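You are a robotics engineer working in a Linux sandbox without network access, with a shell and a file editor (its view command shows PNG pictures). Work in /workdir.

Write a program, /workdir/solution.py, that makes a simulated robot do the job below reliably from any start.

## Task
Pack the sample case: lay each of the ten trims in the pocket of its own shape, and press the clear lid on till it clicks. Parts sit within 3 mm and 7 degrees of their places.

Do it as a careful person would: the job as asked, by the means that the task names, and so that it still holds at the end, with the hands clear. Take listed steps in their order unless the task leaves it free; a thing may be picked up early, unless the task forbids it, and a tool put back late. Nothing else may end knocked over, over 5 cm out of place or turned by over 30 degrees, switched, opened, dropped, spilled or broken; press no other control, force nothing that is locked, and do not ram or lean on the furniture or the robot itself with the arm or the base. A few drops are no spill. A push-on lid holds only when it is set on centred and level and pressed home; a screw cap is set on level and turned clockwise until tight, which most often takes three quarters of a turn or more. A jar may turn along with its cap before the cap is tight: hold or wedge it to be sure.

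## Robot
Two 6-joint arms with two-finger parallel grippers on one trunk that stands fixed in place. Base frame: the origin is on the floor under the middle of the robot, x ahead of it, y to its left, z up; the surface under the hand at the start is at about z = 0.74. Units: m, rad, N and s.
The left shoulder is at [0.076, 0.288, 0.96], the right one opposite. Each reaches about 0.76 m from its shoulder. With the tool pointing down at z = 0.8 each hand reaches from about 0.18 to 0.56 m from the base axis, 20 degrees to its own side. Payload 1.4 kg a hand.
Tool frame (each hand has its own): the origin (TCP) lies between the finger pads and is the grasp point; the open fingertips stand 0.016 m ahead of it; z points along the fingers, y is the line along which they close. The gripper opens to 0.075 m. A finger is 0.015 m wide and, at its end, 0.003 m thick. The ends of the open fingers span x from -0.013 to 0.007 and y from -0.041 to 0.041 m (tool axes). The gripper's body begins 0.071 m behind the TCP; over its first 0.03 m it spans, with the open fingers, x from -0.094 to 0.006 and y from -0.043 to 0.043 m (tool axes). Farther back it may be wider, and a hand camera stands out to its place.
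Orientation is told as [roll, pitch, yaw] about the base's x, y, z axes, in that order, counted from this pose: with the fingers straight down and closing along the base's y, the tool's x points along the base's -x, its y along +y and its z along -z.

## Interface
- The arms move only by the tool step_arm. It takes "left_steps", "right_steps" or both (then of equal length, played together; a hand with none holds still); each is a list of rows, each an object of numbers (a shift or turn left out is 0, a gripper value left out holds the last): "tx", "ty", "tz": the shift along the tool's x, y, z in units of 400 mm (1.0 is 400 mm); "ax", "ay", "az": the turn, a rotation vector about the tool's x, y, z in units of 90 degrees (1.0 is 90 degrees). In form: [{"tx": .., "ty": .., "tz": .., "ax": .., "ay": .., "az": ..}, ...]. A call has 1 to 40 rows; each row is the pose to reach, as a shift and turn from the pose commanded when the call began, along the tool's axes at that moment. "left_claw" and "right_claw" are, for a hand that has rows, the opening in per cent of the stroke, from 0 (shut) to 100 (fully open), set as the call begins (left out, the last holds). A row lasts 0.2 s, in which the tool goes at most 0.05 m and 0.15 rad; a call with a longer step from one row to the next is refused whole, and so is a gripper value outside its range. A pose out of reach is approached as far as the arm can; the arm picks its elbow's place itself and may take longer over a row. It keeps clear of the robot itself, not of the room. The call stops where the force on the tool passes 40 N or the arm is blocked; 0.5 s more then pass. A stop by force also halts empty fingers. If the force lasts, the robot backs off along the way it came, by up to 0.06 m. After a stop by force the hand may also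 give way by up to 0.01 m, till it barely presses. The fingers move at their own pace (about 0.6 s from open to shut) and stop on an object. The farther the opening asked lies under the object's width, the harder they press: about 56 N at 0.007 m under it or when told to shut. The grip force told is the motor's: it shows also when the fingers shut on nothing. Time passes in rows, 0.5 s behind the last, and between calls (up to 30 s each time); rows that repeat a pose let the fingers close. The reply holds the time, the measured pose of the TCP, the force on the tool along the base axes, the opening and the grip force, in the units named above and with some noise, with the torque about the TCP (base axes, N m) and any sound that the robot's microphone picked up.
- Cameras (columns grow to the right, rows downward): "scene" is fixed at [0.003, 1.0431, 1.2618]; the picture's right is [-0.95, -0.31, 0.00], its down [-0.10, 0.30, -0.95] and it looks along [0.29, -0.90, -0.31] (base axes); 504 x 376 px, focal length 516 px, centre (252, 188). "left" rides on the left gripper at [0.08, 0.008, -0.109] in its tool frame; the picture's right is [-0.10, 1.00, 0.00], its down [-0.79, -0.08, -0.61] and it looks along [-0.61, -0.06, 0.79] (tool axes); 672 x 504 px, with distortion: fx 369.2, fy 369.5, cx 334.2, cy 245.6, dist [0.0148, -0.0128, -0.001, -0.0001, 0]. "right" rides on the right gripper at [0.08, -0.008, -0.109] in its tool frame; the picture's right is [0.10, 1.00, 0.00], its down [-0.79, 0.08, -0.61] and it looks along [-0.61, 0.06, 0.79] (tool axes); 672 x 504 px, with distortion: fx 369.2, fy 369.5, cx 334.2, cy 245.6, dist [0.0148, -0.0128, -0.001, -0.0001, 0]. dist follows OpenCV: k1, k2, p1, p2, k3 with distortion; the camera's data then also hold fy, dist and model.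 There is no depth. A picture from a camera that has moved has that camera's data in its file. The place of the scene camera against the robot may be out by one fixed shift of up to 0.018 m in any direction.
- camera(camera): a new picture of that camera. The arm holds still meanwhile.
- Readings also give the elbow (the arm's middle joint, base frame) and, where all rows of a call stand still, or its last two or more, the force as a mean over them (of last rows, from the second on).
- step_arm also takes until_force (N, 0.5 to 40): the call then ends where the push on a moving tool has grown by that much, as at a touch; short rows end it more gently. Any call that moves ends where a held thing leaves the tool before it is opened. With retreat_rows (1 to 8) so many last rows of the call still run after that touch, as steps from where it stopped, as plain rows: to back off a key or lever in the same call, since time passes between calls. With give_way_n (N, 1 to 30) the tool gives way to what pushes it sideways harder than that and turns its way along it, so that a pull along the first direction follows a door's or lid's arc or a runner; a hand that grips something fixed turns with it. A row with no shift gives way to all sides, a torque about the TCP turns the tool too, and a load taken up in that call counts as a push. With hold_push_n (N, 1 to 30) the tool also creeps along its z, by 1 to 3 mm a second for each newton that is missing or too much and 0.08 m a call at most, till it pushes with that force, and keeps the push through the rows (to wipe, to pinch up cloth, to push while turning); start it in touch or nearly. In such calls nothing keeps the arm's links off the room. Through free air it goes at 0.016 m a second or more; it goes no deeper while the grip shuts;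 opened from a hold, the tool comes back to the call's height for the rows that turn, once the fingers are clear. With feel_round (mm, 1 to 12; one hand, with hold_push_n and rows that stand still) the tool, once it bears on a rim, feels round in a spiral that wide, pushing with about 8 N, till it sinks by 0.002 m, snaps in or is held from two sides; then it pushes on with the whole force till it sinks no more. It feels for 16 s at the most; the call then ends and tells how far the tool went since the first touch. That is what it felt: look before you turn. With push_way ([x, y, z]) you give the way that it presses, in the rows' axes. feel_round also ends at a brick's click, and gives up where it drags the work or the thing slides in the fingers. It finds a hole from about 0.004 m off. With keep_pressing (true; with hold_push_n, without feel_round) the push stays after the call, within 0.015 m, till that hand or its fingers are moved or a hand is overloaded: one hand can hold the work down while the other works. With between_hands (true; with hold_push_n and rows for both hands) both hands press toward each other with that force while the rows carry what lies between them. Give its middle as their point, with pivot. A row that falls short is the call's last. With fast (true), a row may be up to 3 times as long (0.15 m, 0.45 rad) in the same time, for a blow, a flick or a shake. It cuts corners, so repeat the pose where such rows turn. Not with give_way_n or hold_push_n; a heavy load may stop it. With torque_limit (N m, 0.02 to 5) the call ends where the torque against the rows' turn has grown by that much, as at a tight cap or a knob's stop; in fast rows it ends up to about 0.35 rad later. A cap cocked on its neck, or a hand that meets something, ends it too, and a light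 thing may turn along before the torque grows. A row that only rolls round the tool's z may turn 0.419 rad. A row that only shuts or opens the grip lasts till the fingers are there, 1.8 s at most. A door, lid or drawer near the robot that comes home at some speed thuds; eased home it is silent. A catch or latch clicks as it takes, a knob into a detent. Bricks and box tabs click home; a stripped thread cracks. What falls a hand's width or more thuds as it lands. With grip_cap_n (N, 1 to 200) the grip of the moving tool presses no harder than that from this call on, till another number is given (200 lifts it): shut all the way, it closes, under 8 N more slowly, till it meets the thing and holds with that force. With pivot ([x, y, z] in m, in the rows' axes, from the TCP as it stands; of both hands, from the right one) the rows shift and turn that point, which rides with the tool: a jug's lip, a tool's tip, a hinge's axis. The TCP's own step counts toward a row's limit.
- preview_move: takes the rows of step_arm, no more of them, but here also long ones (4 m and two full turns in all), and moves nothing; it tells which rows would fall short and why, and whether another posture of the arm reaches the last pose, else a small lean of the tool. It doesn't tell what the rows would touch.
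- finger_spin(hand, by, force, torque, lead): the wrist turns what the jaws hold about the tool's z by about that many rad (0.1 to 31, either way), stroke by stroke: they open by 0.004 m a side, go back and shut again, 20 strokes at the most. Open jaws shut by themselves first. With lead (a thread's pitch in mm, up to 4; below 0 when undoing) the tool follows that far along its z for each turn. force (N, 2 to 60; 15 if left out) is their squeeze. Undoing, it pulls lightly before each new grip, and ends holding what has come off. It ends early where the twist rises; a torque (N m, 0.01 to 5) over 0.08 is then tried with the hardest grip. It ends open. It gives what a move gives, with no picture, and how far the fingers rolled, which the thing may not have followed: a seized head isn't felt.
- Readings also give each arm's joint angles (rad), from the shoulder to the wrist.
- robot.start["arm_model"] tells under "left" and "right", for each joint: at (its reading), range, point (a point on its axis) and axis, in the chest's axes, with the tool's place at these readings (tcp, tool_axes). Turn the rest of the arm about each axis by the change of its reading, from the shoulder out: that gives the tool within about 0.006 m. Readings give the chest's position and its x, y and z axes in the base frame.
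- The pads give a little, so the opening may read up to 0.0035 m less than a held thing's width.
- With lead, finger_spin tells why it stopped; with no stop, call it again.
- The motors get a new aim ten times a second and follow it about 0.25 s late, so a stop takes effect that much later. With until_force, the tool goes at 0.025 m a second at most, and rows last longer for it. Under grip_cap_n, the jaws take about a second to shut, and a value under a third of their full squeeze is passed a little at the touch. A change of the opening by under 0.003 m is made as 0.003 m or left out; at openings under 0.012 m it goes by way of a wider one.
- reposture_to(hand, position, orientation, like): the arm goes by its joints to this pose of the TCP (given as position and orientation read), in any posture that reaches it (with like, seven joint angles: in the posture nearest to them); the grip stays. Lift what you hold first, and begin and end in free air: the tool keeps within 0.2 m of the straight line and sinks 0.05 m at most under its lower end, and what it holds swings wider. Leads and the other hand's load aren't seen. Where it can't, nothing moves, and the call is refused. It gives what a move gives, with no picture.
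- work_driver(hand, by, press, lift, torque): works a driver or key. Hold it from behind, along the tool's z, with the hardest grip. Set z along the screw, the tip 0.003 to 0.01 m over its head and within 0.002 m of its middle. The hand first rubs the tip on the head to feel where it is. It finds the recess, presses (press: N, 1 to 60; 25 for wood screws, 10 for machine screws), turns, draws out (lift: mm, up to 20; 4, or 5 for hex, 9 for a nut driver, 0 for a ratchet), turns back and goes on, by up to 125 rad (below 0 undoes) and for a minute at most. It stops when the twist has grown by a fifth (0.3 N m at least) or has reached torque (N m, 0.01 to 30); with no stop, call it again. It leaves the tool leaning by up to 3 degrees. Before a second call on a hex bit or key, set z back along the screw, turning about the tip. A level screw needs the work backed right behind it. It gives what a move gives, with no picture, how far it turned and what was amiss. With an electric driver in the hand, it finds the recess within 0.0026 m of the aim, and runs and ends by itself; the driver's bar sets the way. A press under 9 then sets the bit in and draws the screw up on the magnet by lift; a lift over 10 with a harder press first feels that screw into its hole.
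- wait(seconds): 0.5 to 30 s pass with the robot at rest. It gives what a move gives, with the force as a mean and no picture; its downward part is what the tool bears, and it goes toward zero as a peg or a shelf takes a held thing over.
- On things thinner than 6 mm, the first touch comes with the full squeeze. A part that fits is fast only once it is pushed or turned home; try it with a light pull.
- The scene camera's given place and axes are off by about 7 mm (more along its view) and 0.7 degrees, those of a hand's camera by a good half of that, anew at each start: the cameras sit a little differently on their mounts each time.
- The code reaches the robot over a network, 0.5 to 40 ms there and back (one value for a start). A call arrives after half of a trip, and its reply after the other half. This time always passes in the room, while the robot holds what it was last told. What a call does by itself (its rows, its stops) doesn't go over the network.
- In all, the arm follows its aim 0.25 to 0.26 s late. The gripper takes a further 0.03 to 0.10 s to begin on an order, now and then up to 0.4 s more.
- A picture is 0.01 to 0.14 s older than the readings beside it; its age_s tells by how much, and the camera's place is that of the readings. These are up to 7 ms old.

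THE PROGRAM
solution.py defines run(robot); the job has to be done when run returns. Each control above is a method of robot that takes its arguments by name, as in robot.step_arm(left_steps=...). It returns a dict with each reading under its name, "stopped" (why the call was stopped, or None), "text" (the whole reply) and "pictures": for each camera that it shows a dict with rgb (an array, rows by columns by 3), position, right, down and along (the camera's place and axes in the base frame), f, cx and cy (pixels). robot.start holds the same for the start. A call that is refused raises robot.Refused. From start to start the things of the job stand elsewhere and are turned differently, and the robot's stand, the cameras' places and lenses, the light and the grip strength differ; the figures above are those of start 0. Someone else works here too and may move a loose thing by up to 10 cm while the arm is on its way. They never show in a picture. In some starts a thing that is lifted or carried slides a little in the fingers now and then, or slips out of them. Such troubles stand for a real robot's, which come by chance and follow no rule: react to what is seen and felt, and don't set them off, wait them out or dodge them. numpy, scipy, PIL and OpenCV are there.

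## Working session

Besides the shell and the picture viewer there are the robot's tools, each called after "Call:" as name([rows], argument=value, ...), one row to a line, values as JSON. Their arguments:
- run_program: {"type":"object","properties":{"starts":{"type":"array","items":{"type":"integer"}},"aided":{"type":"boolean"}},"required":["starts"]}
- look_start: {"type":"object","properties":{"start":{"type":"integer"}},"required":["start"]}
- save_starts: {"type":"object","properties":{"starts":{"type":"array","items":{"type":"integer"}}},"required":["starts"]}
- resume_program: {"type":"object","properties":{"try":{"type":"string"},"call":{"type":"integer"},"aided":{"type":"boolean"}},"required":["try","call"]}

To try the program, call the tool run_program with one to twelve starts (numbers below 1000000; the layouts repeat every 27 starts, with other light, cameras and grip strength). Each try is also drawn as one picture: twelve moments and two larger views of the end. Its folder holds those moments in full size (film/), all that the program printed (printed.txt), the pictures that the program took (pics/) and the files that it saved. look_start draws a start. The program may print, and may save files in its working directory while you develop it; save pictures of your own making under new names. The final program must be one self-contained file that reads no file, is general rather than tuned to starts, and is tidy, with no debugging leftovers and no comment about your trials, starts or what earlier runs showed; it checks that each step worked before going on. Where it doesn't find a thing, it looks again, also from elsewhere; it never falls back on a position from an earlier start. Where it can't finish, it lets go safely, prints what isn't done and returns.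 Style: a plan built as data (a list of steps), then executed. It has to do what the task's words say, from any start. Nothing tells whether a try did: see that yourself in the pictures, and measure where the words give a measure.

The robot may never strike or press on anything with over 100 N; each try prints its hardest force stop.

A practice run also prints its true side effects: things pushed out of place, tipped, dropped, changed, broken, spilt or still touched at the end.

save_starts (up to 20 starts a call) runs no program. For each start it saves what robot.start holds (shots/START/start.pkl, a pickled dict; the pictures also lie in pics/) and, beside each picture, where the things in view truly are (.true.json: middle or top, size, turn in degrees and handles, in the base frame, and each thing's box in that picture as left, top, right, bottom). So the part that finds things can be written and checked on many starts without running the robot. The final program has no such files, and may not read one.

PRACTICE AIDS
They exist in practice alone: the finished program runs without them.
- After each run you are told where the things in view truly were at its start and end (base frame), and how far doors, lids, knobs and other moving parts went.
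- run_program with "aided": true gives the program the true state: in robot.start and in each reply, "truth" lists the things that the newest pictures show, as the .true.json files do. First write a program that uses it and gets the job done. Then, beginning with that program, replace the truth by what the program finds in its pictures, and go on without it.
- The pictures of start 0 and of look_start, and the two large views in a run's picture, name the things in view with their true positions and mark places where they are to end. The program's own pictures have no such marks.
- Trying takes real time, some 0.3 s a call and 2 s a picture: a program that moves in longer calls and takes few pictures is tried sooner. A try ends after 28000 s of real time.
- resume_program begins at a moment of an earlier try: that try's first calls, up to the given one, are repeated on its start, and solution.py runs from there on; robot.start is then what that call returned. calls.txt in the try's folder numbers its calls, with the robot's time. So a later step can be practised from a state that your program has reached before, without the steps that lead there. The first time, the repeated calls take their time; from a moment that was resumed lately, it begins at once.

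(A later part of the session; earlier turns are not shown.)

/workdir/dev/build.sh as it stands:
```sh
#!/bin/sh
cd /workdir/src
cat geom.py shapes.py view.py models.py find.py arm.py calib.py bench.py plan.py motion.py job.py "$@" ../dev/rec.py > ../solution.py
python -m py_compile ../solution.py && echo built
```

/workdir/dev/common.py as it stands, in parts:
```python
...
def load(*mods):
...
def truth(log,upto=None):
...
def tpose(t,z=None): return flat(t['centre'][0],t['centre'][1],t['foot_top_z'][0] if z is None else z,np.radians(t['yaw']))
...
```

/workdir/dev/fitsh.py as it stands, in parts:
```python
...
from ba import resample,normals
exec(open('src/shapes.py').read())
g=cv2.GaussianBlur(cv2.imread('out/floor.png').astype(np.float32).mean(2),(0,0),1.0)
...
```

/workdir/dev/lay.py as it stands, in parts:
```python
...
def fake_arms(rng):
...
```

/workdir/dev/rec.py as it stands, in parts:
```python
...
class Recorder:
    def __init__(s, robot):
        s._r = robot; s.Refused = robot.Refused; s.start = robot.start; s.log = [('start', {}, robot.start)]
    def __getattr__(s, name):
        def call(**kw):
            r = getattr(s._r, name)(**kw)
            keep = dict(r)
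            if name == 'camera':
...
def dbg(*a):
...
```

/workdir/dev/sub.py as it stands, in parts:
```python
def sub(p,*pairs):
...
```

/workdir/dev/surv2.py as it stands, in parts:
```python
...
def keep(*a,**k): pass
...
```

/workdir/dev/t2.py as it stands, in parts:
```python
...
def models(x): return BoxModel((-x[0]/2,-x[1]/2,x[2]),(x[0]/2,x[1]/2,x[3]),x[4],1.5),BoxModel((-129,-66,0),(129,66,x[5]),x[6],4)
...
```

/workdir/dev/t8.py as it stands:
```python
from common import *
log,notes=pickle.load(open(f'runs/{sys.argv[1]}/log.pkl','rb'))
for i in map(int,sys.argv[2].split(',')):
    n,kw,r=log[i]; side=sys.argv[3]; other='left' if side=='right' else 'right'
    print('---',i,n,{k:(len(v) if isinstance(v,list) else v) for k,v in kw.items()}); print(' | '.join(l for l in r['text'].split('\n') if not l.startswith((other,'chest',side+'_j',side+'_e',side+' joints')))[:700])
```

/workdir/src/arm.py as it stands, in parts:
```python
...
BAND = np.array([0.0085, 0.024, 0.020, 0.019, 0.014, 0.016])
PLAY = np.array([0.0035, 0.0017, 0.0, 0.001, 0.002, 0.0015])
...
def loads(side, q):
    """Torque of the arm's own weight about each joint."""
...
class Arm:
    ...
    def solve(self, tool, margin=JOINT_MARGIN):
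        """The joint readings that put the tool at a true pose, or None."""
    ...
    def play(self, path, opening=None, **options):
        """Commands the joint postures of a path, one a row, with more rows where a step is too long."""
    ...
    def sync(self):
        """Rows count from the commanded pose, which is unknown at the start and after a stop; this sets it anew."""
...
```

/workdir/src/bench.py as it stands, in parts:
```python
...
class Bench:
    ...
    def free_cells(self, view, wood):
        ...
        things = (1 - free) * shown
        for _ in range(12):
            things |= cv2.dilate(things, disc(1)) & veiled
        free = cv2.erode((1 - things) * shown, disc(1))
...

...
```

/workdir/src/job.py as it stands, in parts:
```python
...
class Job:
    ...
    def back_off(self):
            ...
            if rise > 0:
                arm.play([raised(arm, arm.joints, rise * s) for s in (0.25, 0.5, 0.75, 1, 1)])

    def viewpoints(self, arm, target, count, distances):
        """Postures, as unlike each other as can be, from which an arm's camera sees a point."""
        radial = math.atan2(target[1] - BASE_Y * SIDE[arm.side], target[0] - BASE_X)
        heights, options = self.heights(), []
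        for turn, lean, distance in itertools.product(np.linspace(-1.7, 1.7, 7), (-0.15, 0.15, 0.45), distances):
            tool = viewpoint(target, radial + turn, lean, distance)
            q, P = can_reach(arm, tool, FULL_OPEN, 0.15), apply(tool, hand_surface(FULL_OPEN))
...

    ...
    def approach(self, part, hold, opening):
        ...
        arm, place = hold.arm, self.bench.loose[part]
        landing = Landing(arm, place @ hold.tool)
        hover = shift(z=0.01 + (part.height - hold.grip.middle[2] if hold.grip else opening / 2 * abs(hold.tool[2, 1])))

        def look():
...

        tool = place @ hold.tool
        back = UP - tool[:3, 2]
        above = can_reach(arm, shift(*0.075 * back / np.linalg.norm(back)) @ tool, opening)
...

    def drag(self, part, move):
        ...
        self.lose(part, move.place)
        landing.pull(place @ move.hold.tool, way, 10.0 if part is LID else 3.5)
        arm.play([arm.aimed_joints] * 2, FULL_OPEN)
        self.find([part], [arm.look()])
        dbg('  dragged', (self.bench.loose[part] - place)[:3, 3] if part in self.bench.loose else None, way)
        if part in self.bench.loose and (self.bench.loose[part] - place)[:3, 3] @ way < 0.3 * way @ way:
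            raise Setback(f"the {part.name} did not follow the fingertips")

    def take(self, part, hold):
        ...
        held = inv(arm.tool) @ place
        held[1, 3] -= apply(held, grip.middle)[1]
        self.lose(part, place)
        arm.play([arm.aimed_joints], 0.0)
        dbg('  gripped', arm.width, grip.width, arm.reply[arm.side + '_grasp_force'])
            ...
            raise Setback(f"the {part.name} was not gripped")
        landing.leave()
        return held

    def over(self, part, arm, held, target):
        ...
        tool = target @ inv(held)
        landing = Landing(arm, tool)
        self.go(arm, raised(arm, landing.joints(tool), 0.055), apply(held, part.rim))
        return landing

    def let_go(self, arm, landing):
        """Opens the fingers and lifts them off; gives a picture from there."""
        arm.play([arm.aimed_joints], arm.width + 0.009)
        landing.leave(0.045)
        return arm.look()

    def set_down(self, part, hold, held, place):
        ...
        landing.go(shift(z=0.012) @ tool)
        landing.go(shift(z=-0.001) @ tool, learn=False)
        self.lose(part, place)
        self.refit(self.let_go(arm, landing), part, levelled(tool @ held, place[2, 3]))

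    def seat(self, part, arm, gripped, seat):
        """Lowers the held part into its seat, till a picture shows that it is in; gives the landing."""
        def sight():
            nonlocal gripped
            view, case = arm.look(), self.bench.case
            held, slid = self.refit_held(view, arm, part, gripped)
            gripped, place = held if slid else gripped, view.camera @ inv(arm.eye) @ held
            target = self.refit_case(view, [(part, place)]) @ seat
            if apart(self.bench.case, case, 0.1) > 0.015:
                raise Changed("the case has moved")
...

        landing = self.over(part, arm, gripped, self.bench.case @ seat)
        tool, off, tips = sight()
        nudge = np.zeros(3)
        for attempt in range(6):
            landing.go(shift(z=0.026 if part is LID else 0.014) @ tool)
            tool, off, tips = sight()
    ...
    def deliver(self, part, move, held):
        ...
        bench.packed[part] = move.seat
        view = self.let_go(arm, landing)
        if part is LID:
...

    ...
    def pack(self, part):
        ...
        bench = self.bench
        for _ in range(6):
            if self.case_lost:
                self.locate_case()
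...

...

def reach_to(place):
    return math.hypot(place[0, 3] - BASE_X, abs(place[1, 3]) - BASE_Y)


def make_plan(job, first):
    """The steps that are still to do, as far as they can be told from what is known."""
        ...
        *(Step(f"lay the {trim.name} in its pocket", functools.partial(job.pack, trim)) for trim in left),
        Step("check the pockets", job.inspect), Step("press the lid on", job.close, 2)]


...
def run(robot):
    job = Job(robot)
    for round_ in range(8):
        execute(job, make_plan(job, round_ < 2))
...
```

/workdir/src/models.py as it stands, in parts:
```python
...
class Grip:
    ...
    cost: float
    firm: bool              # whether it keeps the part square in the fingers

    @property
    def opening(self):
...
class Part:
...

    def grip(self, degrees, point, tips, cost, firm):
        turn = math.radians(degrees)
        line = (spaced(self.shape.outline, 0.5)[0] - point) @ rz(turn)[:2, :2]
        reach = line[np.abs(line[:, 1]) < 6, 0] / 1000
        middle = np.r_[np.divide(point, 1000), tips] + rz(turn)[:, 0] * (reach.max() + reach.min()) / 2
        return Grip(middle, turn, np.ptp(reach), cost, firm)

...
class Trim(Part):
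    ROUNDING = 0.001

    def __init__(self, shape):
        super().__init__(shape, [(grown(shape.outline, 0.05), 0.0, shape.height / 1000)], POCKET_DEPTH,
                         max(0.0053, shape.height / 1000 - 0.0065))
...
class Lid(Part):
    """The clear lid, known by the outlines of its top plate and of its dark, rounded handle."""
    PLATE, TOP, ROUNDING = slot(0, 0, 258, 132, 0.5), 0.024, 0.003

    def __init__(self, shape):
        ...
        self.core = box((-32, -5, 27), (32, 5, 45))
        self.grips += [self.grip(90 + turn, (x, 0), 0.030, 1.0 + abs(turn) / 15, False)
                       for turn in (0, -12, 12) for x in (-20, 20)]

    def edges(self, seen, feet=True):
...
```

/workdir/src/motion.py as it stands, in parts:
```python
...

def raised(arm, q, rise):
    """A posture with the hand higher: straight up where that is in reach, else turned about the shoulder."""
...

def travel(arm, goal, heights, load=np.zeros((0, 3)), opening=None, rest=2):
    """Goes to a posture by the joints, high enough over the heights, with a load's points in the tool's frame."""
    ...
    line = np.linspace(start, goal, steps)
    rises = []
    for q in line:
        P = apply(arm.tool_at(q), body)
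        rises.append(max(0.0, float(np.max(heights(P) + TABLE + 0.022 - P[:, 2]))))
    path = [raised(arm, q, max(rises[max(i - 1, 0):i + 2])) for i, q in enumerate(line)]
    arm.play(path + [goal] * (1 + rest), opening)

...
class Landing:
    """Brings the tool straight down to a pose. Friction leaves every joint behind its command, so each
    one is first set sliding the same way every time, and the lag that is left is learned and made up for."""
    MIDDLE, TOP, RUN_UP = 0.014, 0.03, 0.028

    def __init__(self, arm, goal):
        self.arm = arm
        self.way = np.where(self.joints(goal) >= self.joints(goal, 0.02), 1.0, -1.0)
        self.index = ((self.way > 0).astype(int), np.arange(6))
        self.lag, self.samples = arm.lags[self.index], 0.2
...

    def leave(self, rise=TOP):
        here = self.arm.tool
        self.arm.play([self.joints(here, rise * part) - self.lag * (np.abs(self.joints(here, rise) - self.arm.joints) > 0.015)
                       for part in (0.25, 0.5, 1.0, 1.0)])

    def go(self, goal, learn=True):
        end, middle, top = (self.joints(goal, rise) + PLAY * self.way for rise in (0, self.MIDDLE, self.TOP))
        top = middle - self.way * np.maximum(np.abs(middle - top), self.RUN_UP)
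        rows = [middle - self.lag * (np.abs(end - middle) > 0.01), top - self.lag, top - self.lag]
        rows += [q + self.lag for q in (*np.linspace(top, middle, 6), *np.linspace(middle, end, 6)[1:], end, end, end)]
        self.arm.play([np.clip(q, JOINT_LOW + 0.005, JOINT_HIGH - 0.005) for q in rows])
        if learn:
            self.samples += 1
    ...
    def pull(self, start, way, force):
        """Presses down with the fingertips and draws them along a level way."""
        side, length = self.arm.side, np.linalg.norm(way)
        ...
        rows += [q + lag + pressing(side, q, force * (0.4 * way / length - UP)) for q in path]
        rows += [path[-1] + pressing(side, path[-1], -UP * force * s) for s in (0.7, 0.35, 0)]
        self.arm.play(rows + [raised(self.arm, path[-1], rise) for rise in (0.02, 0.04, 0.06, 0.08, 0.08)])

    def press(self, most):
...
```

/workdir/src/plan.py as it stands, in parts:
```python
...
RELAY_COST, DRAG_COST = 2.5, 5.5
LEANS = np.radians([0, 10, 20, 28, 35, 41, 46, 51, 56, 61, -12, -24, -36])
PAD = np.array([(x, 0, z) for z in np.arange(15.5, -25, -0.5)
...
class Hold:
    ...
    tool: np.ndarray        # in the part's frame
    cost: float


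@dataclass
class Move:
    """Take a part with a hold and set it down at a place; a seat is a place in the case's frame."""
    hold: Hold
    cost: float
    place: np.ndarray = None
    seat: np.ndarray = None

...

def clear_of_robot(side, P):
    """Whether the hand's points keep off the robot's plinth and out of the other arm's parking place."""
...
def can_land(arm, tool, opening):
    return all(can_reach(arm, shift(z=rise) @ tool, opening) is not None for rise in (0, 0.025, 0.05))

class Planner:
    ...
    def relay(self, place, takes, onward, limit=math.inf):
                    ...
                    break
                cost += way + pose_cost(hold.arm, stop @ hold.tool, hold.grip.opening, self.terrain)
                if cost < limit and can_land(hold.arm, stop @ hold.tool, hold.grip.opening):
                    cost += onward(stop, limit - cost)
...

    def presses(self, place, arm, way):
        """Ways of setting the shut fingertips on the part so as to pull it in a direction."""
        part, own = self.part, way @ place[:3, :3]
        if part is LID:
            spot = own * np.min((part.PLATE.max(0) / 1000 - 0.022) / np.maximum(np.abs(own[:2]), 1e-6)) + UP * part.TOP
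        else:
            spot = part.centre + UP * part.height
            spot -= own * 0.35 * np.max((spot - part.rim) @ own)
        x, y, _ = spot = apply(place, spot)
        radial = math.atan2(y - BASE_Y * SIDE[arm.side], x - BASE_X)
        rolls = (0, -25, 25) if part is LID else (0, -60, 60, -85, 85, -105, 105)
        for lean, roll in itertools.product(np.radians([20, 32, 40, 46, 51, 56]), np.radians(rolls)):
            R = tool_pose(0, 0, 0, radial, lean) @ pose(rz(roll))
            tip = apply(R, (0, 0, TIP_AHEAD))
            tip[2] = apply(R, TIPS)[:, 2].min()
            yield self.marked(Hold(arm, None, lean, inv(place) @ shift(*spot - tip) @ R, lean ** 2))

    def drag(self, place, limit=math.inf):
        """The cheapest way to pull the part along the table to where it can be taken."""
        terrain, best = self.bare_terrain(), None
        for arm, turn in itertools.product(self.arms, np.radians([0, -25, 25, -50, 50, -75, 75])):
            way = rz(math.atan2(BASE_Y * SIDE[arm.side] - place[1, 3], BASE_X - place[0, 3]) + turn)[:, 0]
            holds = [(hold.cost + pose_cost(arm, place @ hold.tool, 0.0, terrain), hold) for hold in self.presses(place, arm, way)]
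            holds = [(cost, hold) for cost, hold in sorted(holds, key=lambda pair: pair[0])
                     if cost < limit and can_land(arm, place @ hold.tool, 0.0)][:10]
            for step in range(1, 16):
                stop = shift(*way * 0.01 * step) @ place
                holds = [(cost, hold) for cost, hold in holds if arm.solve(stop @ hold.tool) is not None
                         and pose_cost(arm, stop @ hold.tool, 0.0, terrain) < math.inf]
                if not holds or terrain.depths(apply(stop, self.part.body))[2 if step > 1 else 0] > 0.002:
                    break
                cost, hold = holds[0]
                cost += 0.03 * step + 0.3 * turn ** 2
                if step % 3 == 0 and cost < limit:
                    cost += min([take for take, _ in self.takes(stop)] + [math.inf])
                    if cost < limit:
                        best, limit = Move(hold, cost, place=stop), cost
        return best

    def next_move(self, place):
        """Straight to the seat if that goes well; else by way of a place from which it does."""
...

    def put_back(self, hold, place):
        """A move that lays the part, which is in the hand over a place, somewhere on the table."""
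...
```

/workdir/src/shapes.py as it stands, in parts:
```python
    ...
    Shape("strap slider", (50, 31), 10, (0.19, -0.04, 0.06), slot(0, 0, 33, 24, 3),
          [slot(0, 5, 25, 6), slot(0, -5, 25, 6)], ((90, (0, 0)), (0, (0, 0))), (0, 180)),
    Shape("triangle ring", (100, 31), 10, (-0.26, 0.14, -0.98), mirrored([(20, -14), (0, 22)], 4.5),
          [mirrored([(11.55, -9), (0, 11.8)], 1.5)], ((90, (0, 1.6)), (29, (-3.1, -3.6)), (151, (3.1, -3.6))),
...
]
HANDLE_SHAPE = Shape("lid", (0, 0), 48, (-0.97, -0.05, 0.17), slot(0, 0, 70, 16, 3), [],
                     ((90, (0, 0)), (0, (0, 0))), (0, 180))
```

```bash
cd /workdir && cp -r src src_020 && PYTHONPATH=$PYTHONPATH:dev python - <<'EOF'
from sub import sub
sub('src/motion.py',
 ('''def travel(arm, goal''','''def lift(arm, rise):
    """Lifts the hand straight up, each joint's command leading by what friction will take."""
    q = arm.joints
    step = raised(arm, q, rise) - q
    lead = np.where(step > 0, arm.lags[1], arm.lags[0]) * np.minimum(np.abs(step) / 0.02, 1)
    arm.play([within_range(raised(arm, q, rise * part) + lead) for part in (0.25, 0.5, 1, 1)])


def travel(arm, goal'''),
 ('''def raised(arm, q, rise):''','''def within_range(q):
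    return np.clip(q, JOINT_LOW + 0.005, JOINT_HIGH - 0.005)


def raised(arm, q, rise):'''),
 ('''    rises = []
''','''    rises, gap = [], 0.042 if len(load) else 0.03
'''),
 ("TABLE + 0.022 - P[:, 2]","TABLE + gap - P[:, 2]"),
 ('''    arm.play(path + [goal]''','''    if max(rises[:2]) > 0.012:
        lift(arm, max(rises[:2]))
    arm.play(path + [goal]'''),
 ('''one is first set sliding the same way every time, and the lag that is left is learned and made up for."""
    MIDDLE, TOP, RUN_UP = 0.014, 0.03, 0.028

    def __init__(self, arm, goal):
        self.arm = arm
''','''one is first set sliding the same way every time, and the lag that is left is learned and made up for.
    That run-up is not straight, so it ends at a height that clears what is round the goal."""
    RUN_UP, ROW = 0.028, 0.0028

    def __init__(self, arm, goal, clear):
        self.arm, self.clear = arm, clear
'''),
 ('''    def leave(self, rise=TOP):
        here = self.arm.tool
        self.arm.play([self.joints(here, rise * part) - self.lag * (np.abs(self.joints(here, rise) - self.arm.joints) > 0.015)
                       for part in (0.25, 0.5, 1.0, 1.0)])

''',''),
 ('''        end, middle, top = (self.joints(goal, rise) + PLAY * self.way for rise in (0, self.MIDDLE, self.TOP))
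        top = middle - self.way * np.maximum(np.abs(middle - top), self.RUN_UP)
        rows = [middle - self.lag * (np.abs(end - middle) > 0.01), top - self.lag, top - self.lag]
        rows += [q + self.lag for q in (*np.linspace(top, middle, 6), *np.linspace(middle, end, 6)[1:], end, end, end)]
        self.arm.play([np.clip(q, JOINT_LOW + 0.005, JOINT_HIGH - 0.005) for q in rows])
''','''        descent = [self.joints(goal, rise) + PLAY * self.way for rise in np.linspace(self.clear, 0, 1 + round(self.clear / self.ROW))]
        middle, end = descent[0], descent[-1]
        top = middle - self.way * np.maximum(np.abs(middle - raised(self.arm, middle, 0.016)), self.RUN_UP)
        back = self.lag * (np.abs(end - middle) > 0.01)
        rows = [middle - back] * 2 + [top - self.lag] * 2
        rows += [q + self.lag for q in (*np.linspace(top, middle, 6), *descent[1:], end, end, end)]
        self.arm.play([within_range(q) for q in rows])
'''),
 ('''        rows += [path[-1] + pressing(side, path[-1], -UP * force * s) for s in (0.7, 0.35, 0)]
        self.arm.play(rows + [raised(self.arm, path[-1], rise) for rise in (0.02, 0.04, 0.06, 0.08, 0.08)])
''','''        rows += [path[-1] + lag + pressing(side, path[-1], -UP * force * s) for s in (0.7, 0.35, 0)]
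        self.arm.play(rows)
        lift(self.arm, 0.08)
'''),
)
sub('src/models.py',
 ('''    firm: bool              # whether it keeps the part square in the fingers
''','''    firm: bool              # whether it keeps the part square in the fingers
    skew: float             # by how much the part will turn as the fingers shut
'''),
 ('''    def grip(self, degrees, point, tips, cost, firm):
        turn = math.radians(degrees)
''','''    def grip(self, degrees, point, tips, cost, firm, skew=0):
        turn = math.radians(degrees + skew)
'''),
 ("np.ptp(reach), cost, firm)","np.ptp(reach), cost, firm, math.radians(skew))"),
 ('''        self.grips += [self.grip(90 + turn, (x, 0), 0.030, 1.0 + abs(turn) / 15, False)
                       for turn in (0, -12, 12) for x in (-20, 20)]
''','''        self.grips += [self.grip(90, (x, 0), 0.038, 1.0 + abs(skew) / 15, False, skew)
                       for skew in (0, -15, 15, -30, 30) for x in (-24, 24)]
        self.grips += [self.grip(0, (0, y), 0.038, 2.5, False) for y in (-2, 2)]
'''),
 ('''    ROUNDING = 0.001

    def __init__(self, shape):
        super().__init__(shape, [(grown''','''    ROUNDING, CLEAR = 0.001, 0.015

    def __init__(self, shape):
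        super().__init__(shape, [(grown'''),
 ("PLATE, TOP, ROUNDING = slot(0, 0, 258, 132, 0.5), 0.024, 0.003","PLATE, TOP, ROUNDING, CLEAR = slot(0, 0, 258, 132, 0.5), 0.024, 0.003, 0.026"),
)
sub('src/shapes.py',("((90, (0, 0)), (0, (0, 0))), (0, 180))\n","((90, (0, 0)),), (0, 180))\n")) if False else None
s=open('src/shapes.py').read()
s=s.replace('''slot(0, 0, 70, 16, 3), [],
                     ((90, (0, 0)), (0, (0, 0))), (0, 180))''','''slot(0, 0, 70, 16, 3), [], ((90, (0, 0)),), (0, 180))''');open('src/shapes.py','w').write(s)
sub('src/plan.py',
 ("51, 56, 61, -12","51, 56, 60, 63, -12"),
 ('''    cost: float


@dataclass
class Move''','''    cost: float

    @property
    def settled(self):
        """The tool in the part's frame once the fingers have shut."""
        return shift(*self.grip.middle) @ pose(rz(-self.grip.skew)) @ shift(*-self.grip.middle) @ self.tool


@dataclass
class Move'''),
 ('''                cost += way + pose_cost(hold.arm, stop @ hold.tool, hold.grip.opening, self.terrain)
                if cost < limit and can_land(hold.arm, stop @ hold.tool, hold.grip.opening):''',
  '''                tool = stop @ hold.settled
                cost += way + pose_cost(hold.arm, tool, hold.grip.opening, self.terrain)
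                if cost < limit and can_land(hold.arm, tool, hold.grip.opening):'''),
 ("for rise in (0, 0.025, 0.05))","for rise in (0, 0.03, 0.055))"),
)
sub('src/job.py',
 ('''                arm.play([raised(arm, arm.joints, rise * s) for s in (0.25, 0.5, 0.75, 1, 1)])''','''                lift(arm, rise)'''),
 ("landing = Landing(arm, place @ hold.tool)","landing = Landing(arm, place @ hold.tool, part.CLEAR)"),
 ('''        held[1, 3] -= apply(held, grip.middle)[1]
''','''        held[1, 3] -= apply(held, grip.middle)[1]
        held = held @ hold.tool @ inv(hold.settled)
'''),
 ("        landing.leave()\n","        lift(arm, 0.03)\n"),
 ("landing = Landing(arm, tool)","landing = Landing(arm, tool, part.CLEAR)"),
 ("raised(arm, landing.joints(tool), 0.055)","raised(arm, landing.joints(tool), 0.04 + part.CLEAR)"),
 ("def let_go(self, arm, landing):","def let_go(self, arm):"),
 ("        landing.leave(0.045)\n","        lift(arm, 0.045)\n"),
 ("            tool = place @ hold.tool\n            tool = shift(z=max","            tool = place @ hold.settled\n            tool = shift(z=max"),
 ("self.refit(self.let_go(arm, landing), part","self.refit(self.let_go(arm), part"),
 ("view = self.let_go(arm, landing)","view = self.let_go(arm)"),
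 ('''        def sight():
            nonlocal gripped
''','''        def sight(low=False):
            nonlocal gripped, target
'''),
 ('''            target = self.refit_case(view, [(part, place)]) @ seat
''','''            if not (low and part is LID):
                target = self.refit_case(view, [(part, place)]) @ seat
'''),
 ('''        landing = self.over(part, arm, gripped, self.bench.case @ seat)
''','''        target = self.bench.case @ seat
        landing = self.over(part, arm, gripped, target)
'''),
 ('''learn=False)
            tool, off, tips = sight()''','''learn=False)
            tool, off, tips = sight(low=True)'''),
 ("landing.go(shift(z=0.026 if part is LID else 0.014) @ tool)","landing.go(shift(z=part.CLEAR) @ tool)"),
)
EOF
grep -n "HANDLE_SHAPE" -A1 src/shapes.py; cat dev/sub.py
```

```text
84:HANDLE_SHAPE = Shape("lid", (0, 0), 48, (-0.97, -0.05, 0.17), slot(0, 0, 70, 16, 3), [], ((90, (0, 0)),), (0, 180))
def sub(p,*pairs):
    s=open('/workdir/'+p).read()
    for a,b in pairs:
        assert s.count(a)==1,(p,a,s.count(a))
        s=s.replace(a,b)
    open('/workdir/'+p,'w').write(s)
```

```bash
cd /workdir && cat > dev/x_lid.py <<'EOF'


def run(robot):
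    job = Job(robot); job.survey(); bench = job.bench; arm = job.arms['left']
    def true():
        for n, kw, r in robot.log[::-1]:
            for t in r.get('truth', []):
                if t['name'] == 'sample case lid': return flat(*t['centre'][:2], TABLE, math.radians(t['yaw']))
    def attempt(kind, lean, roll, force, ff, length=0.03):
        place = true(); bench.loose[LID] = place
        corners = apply(place, [(x * 0.109, y * 0.046, 0.024) for x in (-1, 1) for y in (-1, 1)])
        spot = min(corners, key=lambda p: np.hypot(p[0] - BASE_X, p[1] - BASE_Y))
        if kind == 'middle': spot = min(apply(place, [(0, y * 0.044, 0.024) for y in (-1, 1)]), key=lambda p: p[0])
        radial = math.atan2(spot[1] - BASE_Y, spot[0] - BASE_X); way = -rz(radial)[:, 0] * length
        R = tool_pose(0, 0, 0, radial, math.radians(lean)) @ pose(rz(math.radians(roll)))
        tip = apply(R, (0, 0, TIP_AHEAD)); tip[2] = apply(R, TIPS)[:, 2].min()
        tool = shift(*spot - tip) @ R
        try:
            landing = Landing(arm, tool, 0.015)
            job.go(arm, raised(arm, landing.joints(tool), 0.06), opening=0.0)
            landing.go(shift(z=0.012) @ tool); landing.go(tool)
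            side = arm.side
            path = np.array([landing.joints(shift(*way * s) @ tool) for s in np.linspace(0, 1, 2 + int(length / 0.004))])
            lag = BAND * np.clip((path[-1] - path[0]) / 0.05, -1, 1)
            arm.play([path[0] + landing.lag + pressing(side, path[0], -UP * force * s) for s in (0.4, 0.7, 1, 1, 1)])
            t0 = arm.tool[:3, 3]; f0 = arm.reply[side + '_contact_force']
            arm.play([q + lag + pressing(side, q, force * (ff * way / length - UP)) for q in [*path, path[-1], path[-1]]])
            t1 = arm.tool[:3, 3]; f1 = arm.reply[side + '_contact_force']
            arm.play([path[-1] + lag + pressing(side, path[-1], -UP * force * s) for s in (0.7, 0.35, 0)])
            lift(arm, 0.08); arm.play([arm.aimed_joints], FULL_OPEN); arm.look()
            new = true(); moved = apply(new @ inv(place), spot) - spot
            dbg('RESULT', kind, lean, roll, force, ff, 'r', np.hypot(spot[0] - BASE_X, spot[1] - BASE_Y), 'tip', np.round((t1 - t0) * 1e3), 'spot', np.round(moved * 1e3), 'F', f0, f1, 'lid', new[:2, 3], round(math.degrees(yaw_of(new))))
        except Setback as e:
            dbg('RESULT', kind, lean, roll, force, ff, str(e)[:60]); job.back_off(); arm.sync(); arm.look()
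    attempt('middle', 50, 0, 8, 0.9)
    attempt('corner', 50, 0, 8, 0.4)
    attempt('corner', 50, 0, 8, 0.9)
    attempt('corner', 50, 85, 8, 0.9)
    attempt('corner', 44, 0, 8, 0.9)
    attempt('corner', 50, 0, 14, 0.9)
    attempt('corner', 44, 0, 14, 0.9)
    attempt('corner', 38, 0, 8, 0.9)
    attempt('corner', 38, 0, 14, 0.4)
    attempt('corner', 50, 0, 4, 0.9)
    attempt('corner', 44, 60, 8, 0.9)
    attempt('corner', 30, 0, 8, 0.9)
EOF
dev/build.sh ../dev/x_lid.py; sed -n 560,568p runs/020_start7/calls.txt | cut -c1-100
```

```text
built
560 810.0 s reposture_to
561 810.0 s preview_move
562 815.3 s step_arm
563 815.3 s preview_move
564 818.0 s step_arm
565 818.0 s camera
566 819.6 s preview_move
567 824.4 s step_arm
568 824.4 s camera
```

Call:
resume_program(try="020_start7", call=564, aided=true)

```text
start 7: the program ran to its end; ended at 818 s after 0 calls; force stops 0; side effects: none; picture: runs/021_start7/film.png
truly, at the start (base frame, m): sample case middle [0.406, -0.023, 0.75], turned -84.0 degrees; strap buckle middle [0.575, 0.179, 0.746], turned 69.0 degrees; round ring middle [0.7, -0.26, 0.745], turned -73.0 degrees; wedge cord lock middle [0.54, -0.247, 0.746], turned 63.0 degrees; strap slider middle [0.659, -0.192, 0.745], turned 86.0 degrees; triangle ring middle [0.359, -0.202, 0.745], turned -79.0 degrees; oval cord lock middle [0.591, 0.267, 0.746], turned 93.0 degrees; strap hook middle [0.551, -0.095, 0.745], turned 80.0 degrees; half-round ring middle [0.557, 0.043, 0.745], turned 2.0 degrees; ladder lock middle [0.437, -0.216, 0.745], turned -11.0 degrees; bell cord end middle [0.407, 0.217, 0.747], turned -33.0 degrees; sample case lid middle [0.749, 0.087, 0.764], turned -96.0 degrees; drum hood middle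 [0.385, -0.337, 0.75], turned -90.0 degrees; toggle spring middle [0.38, 0.436, 0.753], turned -90.0 degrees; toggle spring middle [0.38, 0.472, 0.753], turned -90.0 degrees; toggle spring middle [0.38, 0.508, 0.753], turned -90.0 degrees
truly, at the end (base frame, m): sample case middle [0.406, -0.023, 0.75], turned -84.0 degrees; strap buckle middle [0.427, 0.08, 0.762], turned -83.0 degrees; round ring middle [0.432, 0.029, 0.761], turned -60.0 degrees; wedge cord lock middle [0.437, -0.019, 0.762], turned -84.0 degrees; strap slider middle [0.443, -0.068, 0.761], turned 96.0 degrees; triangle ring middle [0.449, -0.119, 0.761], turned -83.0 degrees; oval cord lock middle [0.364, 0.074, 0.762], turned 94.0 degrees; strap hook middle [0.369, 0.023, 0.761], turned -84.0 degrees; half-round ring middle [0.375, -0.026, 0.761], turned -83.0 degrees; ladder lock middle [0.383, -0.076, 0.761], turned -84.0 degrees; bell cord end middle [0.385, -0.125, 0.763], turned -87.0 degrees; sample case lid middle [0.749, 0.087, 0.764], turned -96.0 degrees; drum hood middle [0.385, -0.337, 0.75], turned -90.0 degrees; rotor middle [0.358, -0.501, 0.747], turned -70.0 degrees; small thumb nut middle [0.358, -0.565, 0.747], turned -90.0 degrees; floor disc middle [0.352, -0.423, 0.745], turned -90.0 degrees
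Traceback (most recent call last):
  File "solution.py", line 2185, in run
    try: _run(rec)
         ~~~~^^^^^
  File "solution.py", line 2111, in run
    job = Job(robot); job.survey(); bench = job.bench; arm = job.arms['left']
  File "solution.py", line 1564, in __init__
    self.arms = {side: Arm(robot, side) for side in SIDE}
                       ~~~^^^^^^^^^^^^^
  File "solution.py", line 885, in __init__
    self.mount = inv(self.aim) @ camera_pose(robot.start["pictures"][side])
                                             ~~~~~~~~~~~~~~~~~~~~~~~^^^^^^
KeyError: 'left'
```

```bash
cd /workdir && PYTHONPATH=$PYTHONPATH:dev python - <<'EOF'
from sub import sub
sub('dev/rec.py',("s.start = robot.start; s.log = [('start', {}, robot.start)]","""s.start = robot.start
        if 'left' not in s.start['pictures'] or 'right' not in s.start['pictures']:
            s.start = dict(robot.wait(seconds=2.0)); pics = [robot.camera(camera=h) for h in ('left', 'right')]
            s.start['pictures'] = {h: p['pictures'][h] for h, p in zip(('left', 'right'), pics)}; s.start['truth'] = sum((p.get('truth', []) for p in pics), [])
        s.log = [('start', {}, s.start)]"""))
EOF
dev/build.sh ../dev/x_lid.py
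```

```text
built
```

Call:
resume_program(try="020_start7", call=564, aided=true)

```text
start 7: the program ran to its end; ended at 876 s after 61 calls; force stops 0; side effects: none; picture: runs/022_start7/film.png
truly, at the start (base frame, m): sample case middle [0.406, -0.023, 0.75], turned -84.0 degrees; strap buckle middle [0.575, 0.179, 0.746], turned 69.0 degrees; round ring middle [0.7, -0.26, 0.745], turned -73.0 degrees; wedge cord lock middle [0.54, -0.247, 0.746], turned 63.0 degrees; strap slider middle [0.659, -0.192, 0.745], turned 86.0 degrees; triangle ring middle [0.359, -0.202, 0.745], turned -79.0 degrees; oval cord lock middle [0.591, 0.267, 0.746], turned 93.0 degrees; strap hook middle [0.551, -0.095, 0.745], turned 80.0 degrees; half-round ring middle [0.557, 0.043, 0.745], turned 2.0 degrees; ladder lock middle [0.437, -0.216, 0.745], turned -11.0 degrees; bell cord end middle [0.407, 0.217, 0.747], turned -33.0 degrees; sample case lid middle [0.749, 0.087, 0.764], turned -96.0 degrees; drum hood middle [0.385, -0.337, 0.75], turned -90.0 degrees; toggle spring middle [0.38, 0.436, 0.753], turned -90.0 degrees; toggle spring middle [0.38, 0.472, 0.753], turned -90.0 degrees; toggle spring middle [0.38, 0.508, 0.753], turned -90.0 degrees
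truly, at the end (base frame, m): sample case middle [0.406, -0.023, 0.75], turned -84.0 degrees; strap buckle middle [0.427, 0.08, 0.762], turned -83.0 degrees; round ring middle [0.432, 0.029, 0.761], turned -60.0 degrees; wedge cord lock middle [0.437, -0.019, 0.762], turned -84.0 degrees; strap slider middle [0.443, -0.068, 0.761], turned 96.0 degrees; triangle ring middle [0.449, -0.119, 0.761], turned -83.0 degrees; oval cord lock middle [0.364, 0.074, 0.762], turned 94.0 degrees; strap hook middle [0.369, 0.023, 0.761], turned -84.0 degrees; half-round ring middle [0.375, -0.026, 0.761], turned -83.0 degrees; ladder lock middle [0.383, -0.076, 0.761], turned -84.0 degrees; bell cord end middle [0.385, -0.125, 0.763], turned -87.0 degrees; sample case lid middle [0.749, 0.087, 0.764], turned -96.0 degrees; drum hood middle [0.385, -0.337, 0.75], turned -90.0 degrees; green toggle button middle [0.376, 0.349, 0.759], turned -90.0 degrees; yellow toggle button middle [0.424, 0.349, 0.759], turned -90.0 degrees; red toggle button middle [0.376, 0.301, 0.759], turned -90.0 degrees
Traceback (most recent call last):
  File "solution.py", line 2189, in run
    try: _run(rec)
         ~~~~^^^^^
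  File "solution.py", line 2111, in run
    job = Job(robot); job.survey(); bench = job.bench; arm = job.arms['left']
                      ~~~~~~~~~~^^
  File "solution.py", line 1663, in survey
    raise Setback("the case was not seen")
<run_path>.Setback: the case was not seen
```

```bash
cd /workdir; grep RESULT runs/022_start7/dbg.txt | cut -c1-200; grep -c . runs/022_start7/dbg.txt
```

```text
2
```

```bash
cd /workdir && cat > dev/mkresume.py <<'EOF'
# mkresume.py RUN CALL : writes dev/x_state.py (survey replaced by the state of that try); build with ../dev/x_state.py
from common import *
import base64,zlib
load('geom','shapes','view','models')
run,call=sys.argv[1],int(sys.argv[2])
log,notes=pickle.load(open(f'runs/{run}/log.pkl','rb'))
ks=[n[3] for n in notes if n[0]=='bench'];k=dict(ks[0]);T=truth(log,call+1)
C=tpose(T['sample case'],.761)
if apart(C,k['case'],1)>1.5: C=C@pose(rz(math.pi))
k['case']=C;k['loose']={};k['packed']=[]
for p in TRIMS+[LID]:
    P=tpose(T['sample case lid' if p is LID else p.name])
    if p is not LID and abs(P[2,3]-.756)<.001: k['packed'].append(p.name)
    else: k['loose'][p.name]=P
k={a:(b.tolist() if isinstance(b,np.ndarray) else b) for a,b in k.items()}
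k['loose']={a:b.tolist() for a,b in k['loose'].items()};k['arms']={s:[x.tolist() for x in v] for s,v in k['arms'].items()}
blob=base64.b64encode(zlib.compress(json.dumps(k).encode())).decode()
open('dev/x_state.py','w').write(f'''

def _survey(self):
    import json, base64, zlib
    k = json.loads(zlib.decompress(base64.b64decode("{blob}")))
    b = self.bench; b.relief = np.array(k['relief'], np.float32); b.case = np.array(k['case'])
    for p in TRIMS + [LID]:
        if p.name in k['packed']: b.packed[p] = p.seats[0]
        else: b.loose[p] = np.array(k['loose'][p.name])
    for s, a in self.arms.items(): a.errors, a.eye, a.white = map(np.array, k['arms'][s])
    b.corners = b.blocks() + [np.array([(.3,-.3,.74),(.3,.3,.74),(.7,.25,.74),(.7,-.25,.74)])]
    keep('bench', relief=b.relief, case=b.case, loose={{p.name: T for p, T in b.loose.items()}}, arms={{s: (a.errors, a.eye, a.white) for s, a in self.arms.items()}})
Job.survey = _survey
''')
print(len(k['packed']),list(k['loose']))
EOF
python dev/mkresume.py 020_start7 564 && dev/build.sh ../dev/x_state.py ../dev/x_lid.py
```

```text
10 ['lid']
built
```

Call:
resume_program(try="020_start7", call=564, aided=true)

```text
start 7: the program ran to its end; ended at 963 s after 119 calls; force stops 0; side effects: none; picture: runs/023_start7/film.png
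truly, at the start (base frame, m): sample case middle [0.406, -0.023, 0.75], turned -84.0 degrees; strap buckle middle [0.575, 0.179, 0.746], turned 69.0 degrees; round ring middle [0.7, -0.26, 0.745], turned -73.0 degrees; wedge cord lock middle [0.54, -0.247, 0.746], turned 63.0 degrees; strap slider middle [0.659, -0.192, 0.745], turned 86.0 degrees; triangle ring middle [0.359, -0.202, 0.745], turned -79.0 degrees; oval cord lock middle [0.591, 0.267, 0.746], turned 93.0 degrees; strap hook middle [0.551, -0.095, 0.745], turned 80.0 degrees; half-round ring middle [0.557, 0.043, 0.745], turned 2.0 degrees; ladder lock middle [0.437, -0.216, 0.745], turned -11.0 degrees; bell cord end middle [0.407, 0.217, 0.747], turned -33.0 degrees; sample case lid middle [0.749, 0.087, 0.764], turned -96.0 degrees; drum hood middle [0.385, -0.337, 0.75], turned -90.0 degrees; toggle spring middle [0.38, 0.436, 0.753], turned -90.0 degrees; toggle spring middle [0.38, 0.472, 0.753], turned -90.0 degrees; toggle spring middle [0.38, 0.508, 0.753], turned -90.0 degrees
truly, at the end (base frame, m): sample case middle [0.406, -0.023, 0.75], turned -84.0 degrees; strap buckle middle [0.427, 0.08, 0.762], turned -83.0 degrees; round ring middle [0.432, 0.029, 0.761], turned -60.0 degrees; wedge cord lock middle [0.437, -0.019, 0.762], turned -84.0 degrees; strap slider middle [0.443, -0.068, 0.761], turned 96.0 degrees; triangle ring middle [0.449, -0.119, 0.761], turned -83.0 degrees; oval cord lock middle [0.364, 0.074, 0.762], turned 94.0 degrees; strap hook middle [0.369, 0.023, 0.761], turned -84.0 degrees; half-round ring middle [0.375, -0.026, 0.761], turned -83.0 degrees; ladder lock middle [0.383, -0.076, 0.761], turned -84.0 degrees; bell cord end middle [0.385, -0.125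, 0.763], turned -87.0 degrees; sample case lid middle [0.748, 0.087, 0.764], turned -96.0 degrees; toggle leaflet middle [0.779, 0.49, 0.873], turned -90.0 degrees; blue toggle button middle [0.424, 0.301, 0.759], turned -90.0 degrees; yellow toggle button middle [0.424, 0.349, 0.759], turned -90.0 degrees; button holder middle [0.4, 0.325, 0.745], turned -90.0 degrees
```

```bash
cd /workdir; grep RESULT runs/023_start7/dbg.txt | cut -c1-200; grep -c . runs/023_start7/dbg.txt
```

```text
841s c11 p0 RESULT middle 50 0 8 0.9 stopped in row 6 (left hand): the arm was blocked (hand on s
857s c23 p1 RESULT corner 50 0 8 0.4 stopped in row 6 (left hand): the arm was blocked (hand on s
872s c35 p2 RESULT corner 50 0 8 0.9 stopped in row 6 (left hand): the arm was blocked (hand on s
894s c49 p3 RESULT corner 50 85 8 0.9 stopped in row 12 (left hand): the arm was blocked (hand on 
896s c53 p4 RESULT corner 44 0 8 0.9 a pose is out of reach
914s c65 p5 RESULT corner 50 0 14 0.9 stopped in row 8 (left hand): the arm was blocked (hand on s
916s c69 p6 RESULT corner 44 0 14 0.9 a pose is out of reach
918s c73 p7 RESULT corner 38 0 8 0.9 a pose is out of reach
920s c77 p8 RESULT corner 38 0 14 0.4 a pose is out of reach
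941s c98 p10 RESULT corner 50 0 4 0.9 r 0.6612 tip [-44 7 -23] spot [0 0 0] F -3.2 0.7 6.1 7.6 -1.1 1 lid [0.748 0.087] -96
959s c108 p10 RESULT corner 44 60 8 0.9 stopped in row 5 (left hand): the arm was blocked (hand on s
961s c112 p11 RESULT corner 30 0 8 0.9 a pose is out of reach
38
```

```bash
cd /workdir && head -12 runs/023_start7/dbg.txt | cut -c1-220; python dev/t8.py 023_start7 9,11 left; python dev/t8.py 023_start7 90,92 left
```

```text
822s c3 p0   sync True [-1 1 -1 0 1 0]
834s c7 p0   landed [-0.6 0.3 2.2] dq [1 -10 10 0 -2 4] lag [-10 34 10 -19 16 12]
839s c9 p0   landed [0.1 -0.2 0.1] dq [1 -2 5 -5 -2 1] lag [-10 34 7 -14 18 11]
841s c11 p0 RESULT middle 50 0 8 0.9 stopped in row 6 (left hand): the arm was blocked (hand on s
843s c14 p0   sync True [-1 4 -9 -2 0 0]
850s c19 p1   landed [-1.1 0.1 -2.7] dq [-1 3 2 1 4 4] lag [-8 25 13 -19 11 10]
855s c21 p1   landed [-0.2 -0.7 0.6] dq [-1 -1 0 2 -1 -1] lag [-8 27 14 -21 13 12]
857s c23 p1 RESULT corner 50 0 8 0.4 stopped in row 6 (left hand): the arm was blocked (hand on s
859s c26 p1   sync True [0 0 -3 -5 0 0]
865s c31 p2   landed [-0.1 -1.2 0.9] dq [-1 -5 9 -8 0 1] lag [-8 32 6 -11 14 12]
870s c33 p2   landed [0 0.6 0.7] dq [1 -3 4 -2 1 1] lag [-9 34 3 -10 13 11]
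872s c35 p2 RESULT corner 50 0 8 0.9 stopped in row 6 (left hand): the arm was blocked (hand on s
--- 9 step_arm {'left_steps': 20}
time: 838.9 | left_position: [0.7005, 0.0921, 0.7721] | left_orientation: [-0.021, -0.836, -0.283] | left_contact_force: [0.1, 0.3, 1.6] | left_mean force: [-0.44, 0.71, 1.78] | left_torque: [0.04, 0.03, -0.01] | left_width: 0.0 | left_grasp_force: 39.6
--- 11 step_arm {'left_steps': 6}
time: 841.2 | left_position: [0.7033, 0.0921, 0.7719] | left_orientation: [-0.021, -0.857, -0.281] | left_contact_force: [4.1, -1.6, 0.9] | left_mean force: [1.0, 0.28, 9.08] | left_torque: [0.01, 0.04, -0.02] | left_width: 0.0 | left_grasp_force: 40.2 | stops so far: 1 | stopped in row 6 (left hand): the arm was blocked (hand on something outside); the commanded pose is now the measured one
--- 90 preview_move {'left_steps': 11}
every row is in reach
--- 92 preview_move {'left_steps': 4}
every row is in reach
```

```bash
cd /workdir && python - <<'EOF'
s=open('src/plan.py').read()
a=s.index("    def presses(self");b=s.index("    def put_back")
new='''    def presses(self, place, arm, way):
        """Ways of setting the shut fingertips on the far half of a trim, so as to pull it in a direction."""
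        part, own = self.part, way @ place[:3, :3]
        spot = apply(place, part.centre + UP * part.height - own * 0.4 * np.max((part.centre - part.rim) @ own))
        for lean, roll in itertools.product(np.radians([20, 32, 40, 46, 51, 56]), np.radians([-60, 60, -85, 85, -105, 105])):
            R = tool_pose(0, 0, 0, bearing(arm, spot), lean) @ pose(rz(roll))
            tip = apply(R, (0, 0, TIP_AHEAD))
            tip[2] = apply(R, TIPS)[:, 2].min()
            yield self.marked(Hold(arm, None, lean, inv(place) @ shift(*spot - tip) @ R, lean ** 2))

    def drag(self, place, limit):
        """The first stroke of the cheapest way to pull a trim to where it can be taken. A stroke is so short
        that the fingertips cannot slip off the near edge and flip the trim."""
        part, terrain, best = self.part, self.bare_terrain(), None
        for arm, turn in itertools.product(self.arms, np.radians([0, -25, 25, -50, 50, -75, 75])):
            way = -rz(bearing(arm, place[:3, 3]) + turn)[:, 0]
            stroke = 1.1 * np.max((part.rim - part.centre) @ (way @ place[:3, :3]))
            holds = [(hold.cost + pose_cost(arm, place @ hold.tool, 0.0, terrain), hold) for hold in self.presses(place, arm, way)]
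            holds = [(cost, hold) for cost, hold in sorted(holds, key=lambda pair: pair[0])
                     if cost < limit and can_land(arm, place @ hold.tool, 0.0)][:10]
            for step in range(1, 13):
                stop = shift(*way * 0.01 * step) @ place
                holds = [(cost, hold) for cost, hold in holds if step > 3 or arm.solve(stop @ hold.tool) is not None
                         and pose_cost(arm, stop @ hold.tool, 0.0, terrain) < math.inf]
                if not holds or terrain.depths(apply(stop, part.body))[2 if step > 1 else 0] > 0.002:
                    break
                cost, hold = holds[0]
                cost += 0.1 * step + 0.5 * turn ** 2
                if step % 2 == 0 and cost < limit:
                    cost += min([take for take, _ in self.takes(stop)] + [math.inf])
                    if cost < limit:
                        best, limit = Move(hold, cost, place=shift(*way * stroke) @ place), cost
        return best

    def shove(self, place):
        """The best way to sweep the lid nearer, with the straight side of the shut fingers against its handle."""
        terrain, bare, moves = Terrain(self.bench), self.bare_terrain(), []
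        handle = apply(place, block_corners(LID.blocks[-1]))
        for arm, sign, hook, lean in itertools.product(self.arms, (-1, 1), np.radians([0, 12, 24]), np.radians([56, 62, 68])):
            heading = bearing(arm, place[:3, 3]) + sign * hook
            R = tool_pose(0, 0, 0, heading, lean) @ pose(rz(sign * math.pi / 2))
            along, push = rz(heading)[:, 0], R[:3, 0]
            tip = handle[np.argmin(handle @ push)] + 0.011 * along - 0.013 * push
            tool = shift(*tip[:2], TABLE + 0.036) @ R @ shift(z=-TIP_AHEAD)
            hold, way = self.marked(Hold(arm, None, lean, inv(place) @ tool, 0.0)), shift(*0.07 * (push - 0.35 * along))
            cost = hold.cost + 0.2 * pose_cost(arm, tool, 0.0, terrain) + 100 * (reach_to(way @ place) - reach_to(place))
            if (cost < 0.5 and can_land(arm, tool, 0.0) and can_land(arm, way @ tool, 0.0)
                    and bare.depths(apply(way @ place, LID.body))[2] < 0.002):
                moves.append(Move(hold, cost, place=way @ place))
        return min(moves, key=lambda move: move.cost, default=None)

    def next_move(self, place):
        """Straight to the seat if that goes well; else by way of a place from which it does."""
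        move = self.direct(place)
        if not move or move.cost > RELAY_COST:
            move = self.relay(place, self.takes(place), self.onward, move.cost if move else math.inf) or move
        effort = move.hold.cost + pose_cost(move.hold.arm, place @ move.hold.tool, move.hold.grip.opening,
                                            self.terrain) if move else math.inf
        if effort > DRAG_COST and place[2, 3] < TABLE + 0.005:
            move = (self.shove(place) if self.part is LID else self.drag(place, effort - 0.5)) or move
        return move

'''
s=s[:a]+new+s[b:]
s=s.replace('''def clear_of_robot(''','''def bearing(arm, point):
    return math.atan2(point[1] - BASE_Y * SIDE[arm.side], point[0] - BASE_X)


def reach_to(place):
    return math.hypot(place[0, 3] - BASE_X, abs(place[1, 3]) - BASE_Y)


def clear_of_robot(''')
open('src/plan.py','w').write(s)
EOF
PYTHONPATH=$PYTHONPATH:dev python - <<'EOF'
from sub import sub
sub('src/job.py',
 ('''def reach_to(place):
    return math.hypot(place[0, 3] - BASE_X, abs(place[1, 3]) - BASE_Y)


''',''),
 ('''        radial = math.atan2(target[1] - BASE_Y * SIDE[arm.side], target[0] - BASE_X)
''',''),
 ("viewpoint(target, radial + turn, lean, distance)","viewpoint(target, bearing(arm, target) + turn, lean, distance)"),
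 ('''        hover = shift(z=0.01 + (part.height - hold.grip.middle[2] if hold.grip else opening / 2 * abs(hold.tool[2, 1])))
''','''        hover = shift(z=0.01 + part.height - apply(hold.tool, hand_surface(opening)[:2 * len(FINGER_SURFACE)])[:, 2].min())
'''),
 ('''        landing.pull(place @ move.hold.tool, way, 10.0 if part is LID else 3.5)
        arm.play([arm.aimed_joints] * 2, FULL_OPEN)
        self.find([part], [arm.look()])
''','''        landing.pull(place @ move.hold.tool, way, 0.0 if part is LID else 3.5)
        arm.play([arm.aimed_joints] * 2, FULL_OPEN)
        if not self.find([part], [arm.look()]):
            self.locate(part)
'''),
 ("        if part in self.bench.loose and (self.bench.loose[part] - place)[:3, 3] @ way < 0.3 * way @ way:",
  "        if (self.bench.places()[part] - place)[:3, 3] @ way < 0.3 * way @ way:"),
 ('''        for _ in range(6):
            if self.case_lost:''','''        for _ in range(12):
            if self.case_lost:'''),
 ('Step("press the lid on", job.close, 2)','Step("press the lid on", job.close, 1)'),
 ("for round_ in range(8):","for round_ in range(10):"),
)
sub('src/motion.py',
 ('''        """Presses down with the fingertips and draws them along a level way."""''','''        """Presses down with the fingertips, draws them along a level way and takes them off backward."""'''),
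 ('''        lag = BAND * np.clip((path[-1] - path[0]) / 0.05, -1, 1)
        rows = [path[0] + pressing(side, path[0], -UP * force * s) for s in (0.4, 0.7, 1, 1, 1)]
        rows += [q + lag + pressing(side, q, force * (0.4 * way / length - UP)) for q in path]
        rows += [path[-1] + lag + pressing(side, path[-1], -UP * force * s) for s in (0.7, 0.35, 0)]
        self.arm.play(rows)
        lift(self.arm, 0.08)
''','''        lag = BAND * np.clip((path[-1] - path[0]) / 0.05, -1, 1)
        rows = [path[0] + pressing(side, path[0], -UP * force * s) for s in (0.4, 0.7, 1, 1, 1)]
        rows += [q + lag + pressing(side, q, force * (0.4 * way / length - UP)) for q in (*path, path[-1])]
        rows += [path[-1] + lag + pressing(side, path[-1], -UP * force * s) for s in (0.7, 0.35, 0)]
        self.arm.play(rows)
        lift(self.arm, 0.08)
'''),
)
EOF
sed -i 's/, draws them along a level way and takes them off backward\./ and draws them along a level way./' src/motion.py
cat > dev/t10.py <<'EOF'
from lay import *
E=pickle.load(open('out/errs.pkl','rb'));E.sort(key=lambda e:e[2][9])
b=Bench();b.relief[:]=0;b.case=flat(.4,0,.761,1.57);b.corners=b.blocks()+[np.array([(.3,-.4,.74),(.3,.4,.74),(.75,.3,.74),(.75,-.3,.74)])]
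for e in (E[0],E[len(E)//2]):
  arms=fake_arms(np.random.default_rng(0))
  for a in arms:a.errors=e[2]
  for x,y,yaw in ((.749,.087,84),(.724,.041,12),(.706,-.069,62),(.79,.1,84),(.78,.05,12),(.77,-.06,62),(.77,0,90)):
    P=flat(x,y,.74,math.radians(yaw));s='r=%.3f '%reach_to(P);t0=time.time()
    for k in range(5):
        b.loose={LID:P};m=Planner(b,arms,LID).next_move(P)
        if not m: s+='X';break
        s+=' %s%d%s(%.1f)'%(m.hold.arm.side[0],round(np.degrees(m.hold.lean)),'s' if m.hold.grip is None else 'g%d'%round(np.degrees(m.hold.grip.turn)),m.cost)
        if m.seat is not None: break
        P=m.place;s+='%.3f'%reach_to(P)
    print(s,'%.0fs'%(time.time()-t0),flush=True)
EOF
OMP_NUM_THREADS=1 python dev/t10.py
```

```text
r=0.721  l68s(-1.9)0.700 l60g0(8.0)0.483 l0g90(0.0) 1s
r=0.713  l60g75(7.9)0.490 l0g90(0.0) 1s
r=0.686  r56g75(7.5)0.471 r0g90(0.1) 1s
r=0.757 X 0s
r=0.762 X 0s
r=0.749 X 0s
r=0.771 X 0s
r=0.721  l68s(-1.9)0.700 l60g0(8.0)0.483 l0g90(0.0) 1s
r=0.713  l60g75(7.9)0.490 l0g90(0.0) 1s
r=0.686  r56g75(7.5)0.471 r0g90(0.1) 1s
r=0.757 X 0s
r=0.762  l62s(-1.7)0.741 l63g75(8.7)0.490 l0g90(0.0) 1s
r=0.749  r62s(-1.8)0.728 r63g75(8.9)0.471 r0g90(0.1) 1s
r=0.771 X 0s
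```

```bash
cd /workdir && sed -i 's/np.radians(\[56, 62, 68\])/np.radians([56, 62, 68, 74])/' src/plan.py && OMP_NUM_THREADS=1 python dev/t10.py | cut -c1-90 && dev/build.sh ../dev/x_state.py
```

```text
r=0.721  l74s(-2.0)0.700 l60g0(8.0)0.483 l0g90(0.0) 1s
r=0.713  l60g75(7.9)0.490 l0g90(0.0) 1s
r=0.686  r56g75(7.5)0.471 r0g90(0.1) 1s
r=0.757 X 0s
r=0.762 X 0s
r=0.749 X 0s
r=0.771 X 0s
r=0.721  l74s(-2.0)0.700 l60g0(8.0)0.483 l0g90(0.0) 1s
r=0.713  l60g75(7.9)0.490 l0g90(0.0) 1s
r=0.686  r56g75(7.5)0.471 r0g90(0.1) 1s
r=0.757 X 0s
r=0.762  l62s(-1.7)0.741 l63g75(8.7)0.490 l0g90(0.0) 1s
r=0.749  r62s(-1.8)0.728 r63g75(8.9)0.471 r0g90(0.1) 1s
r=0.771 X 0s
built
```

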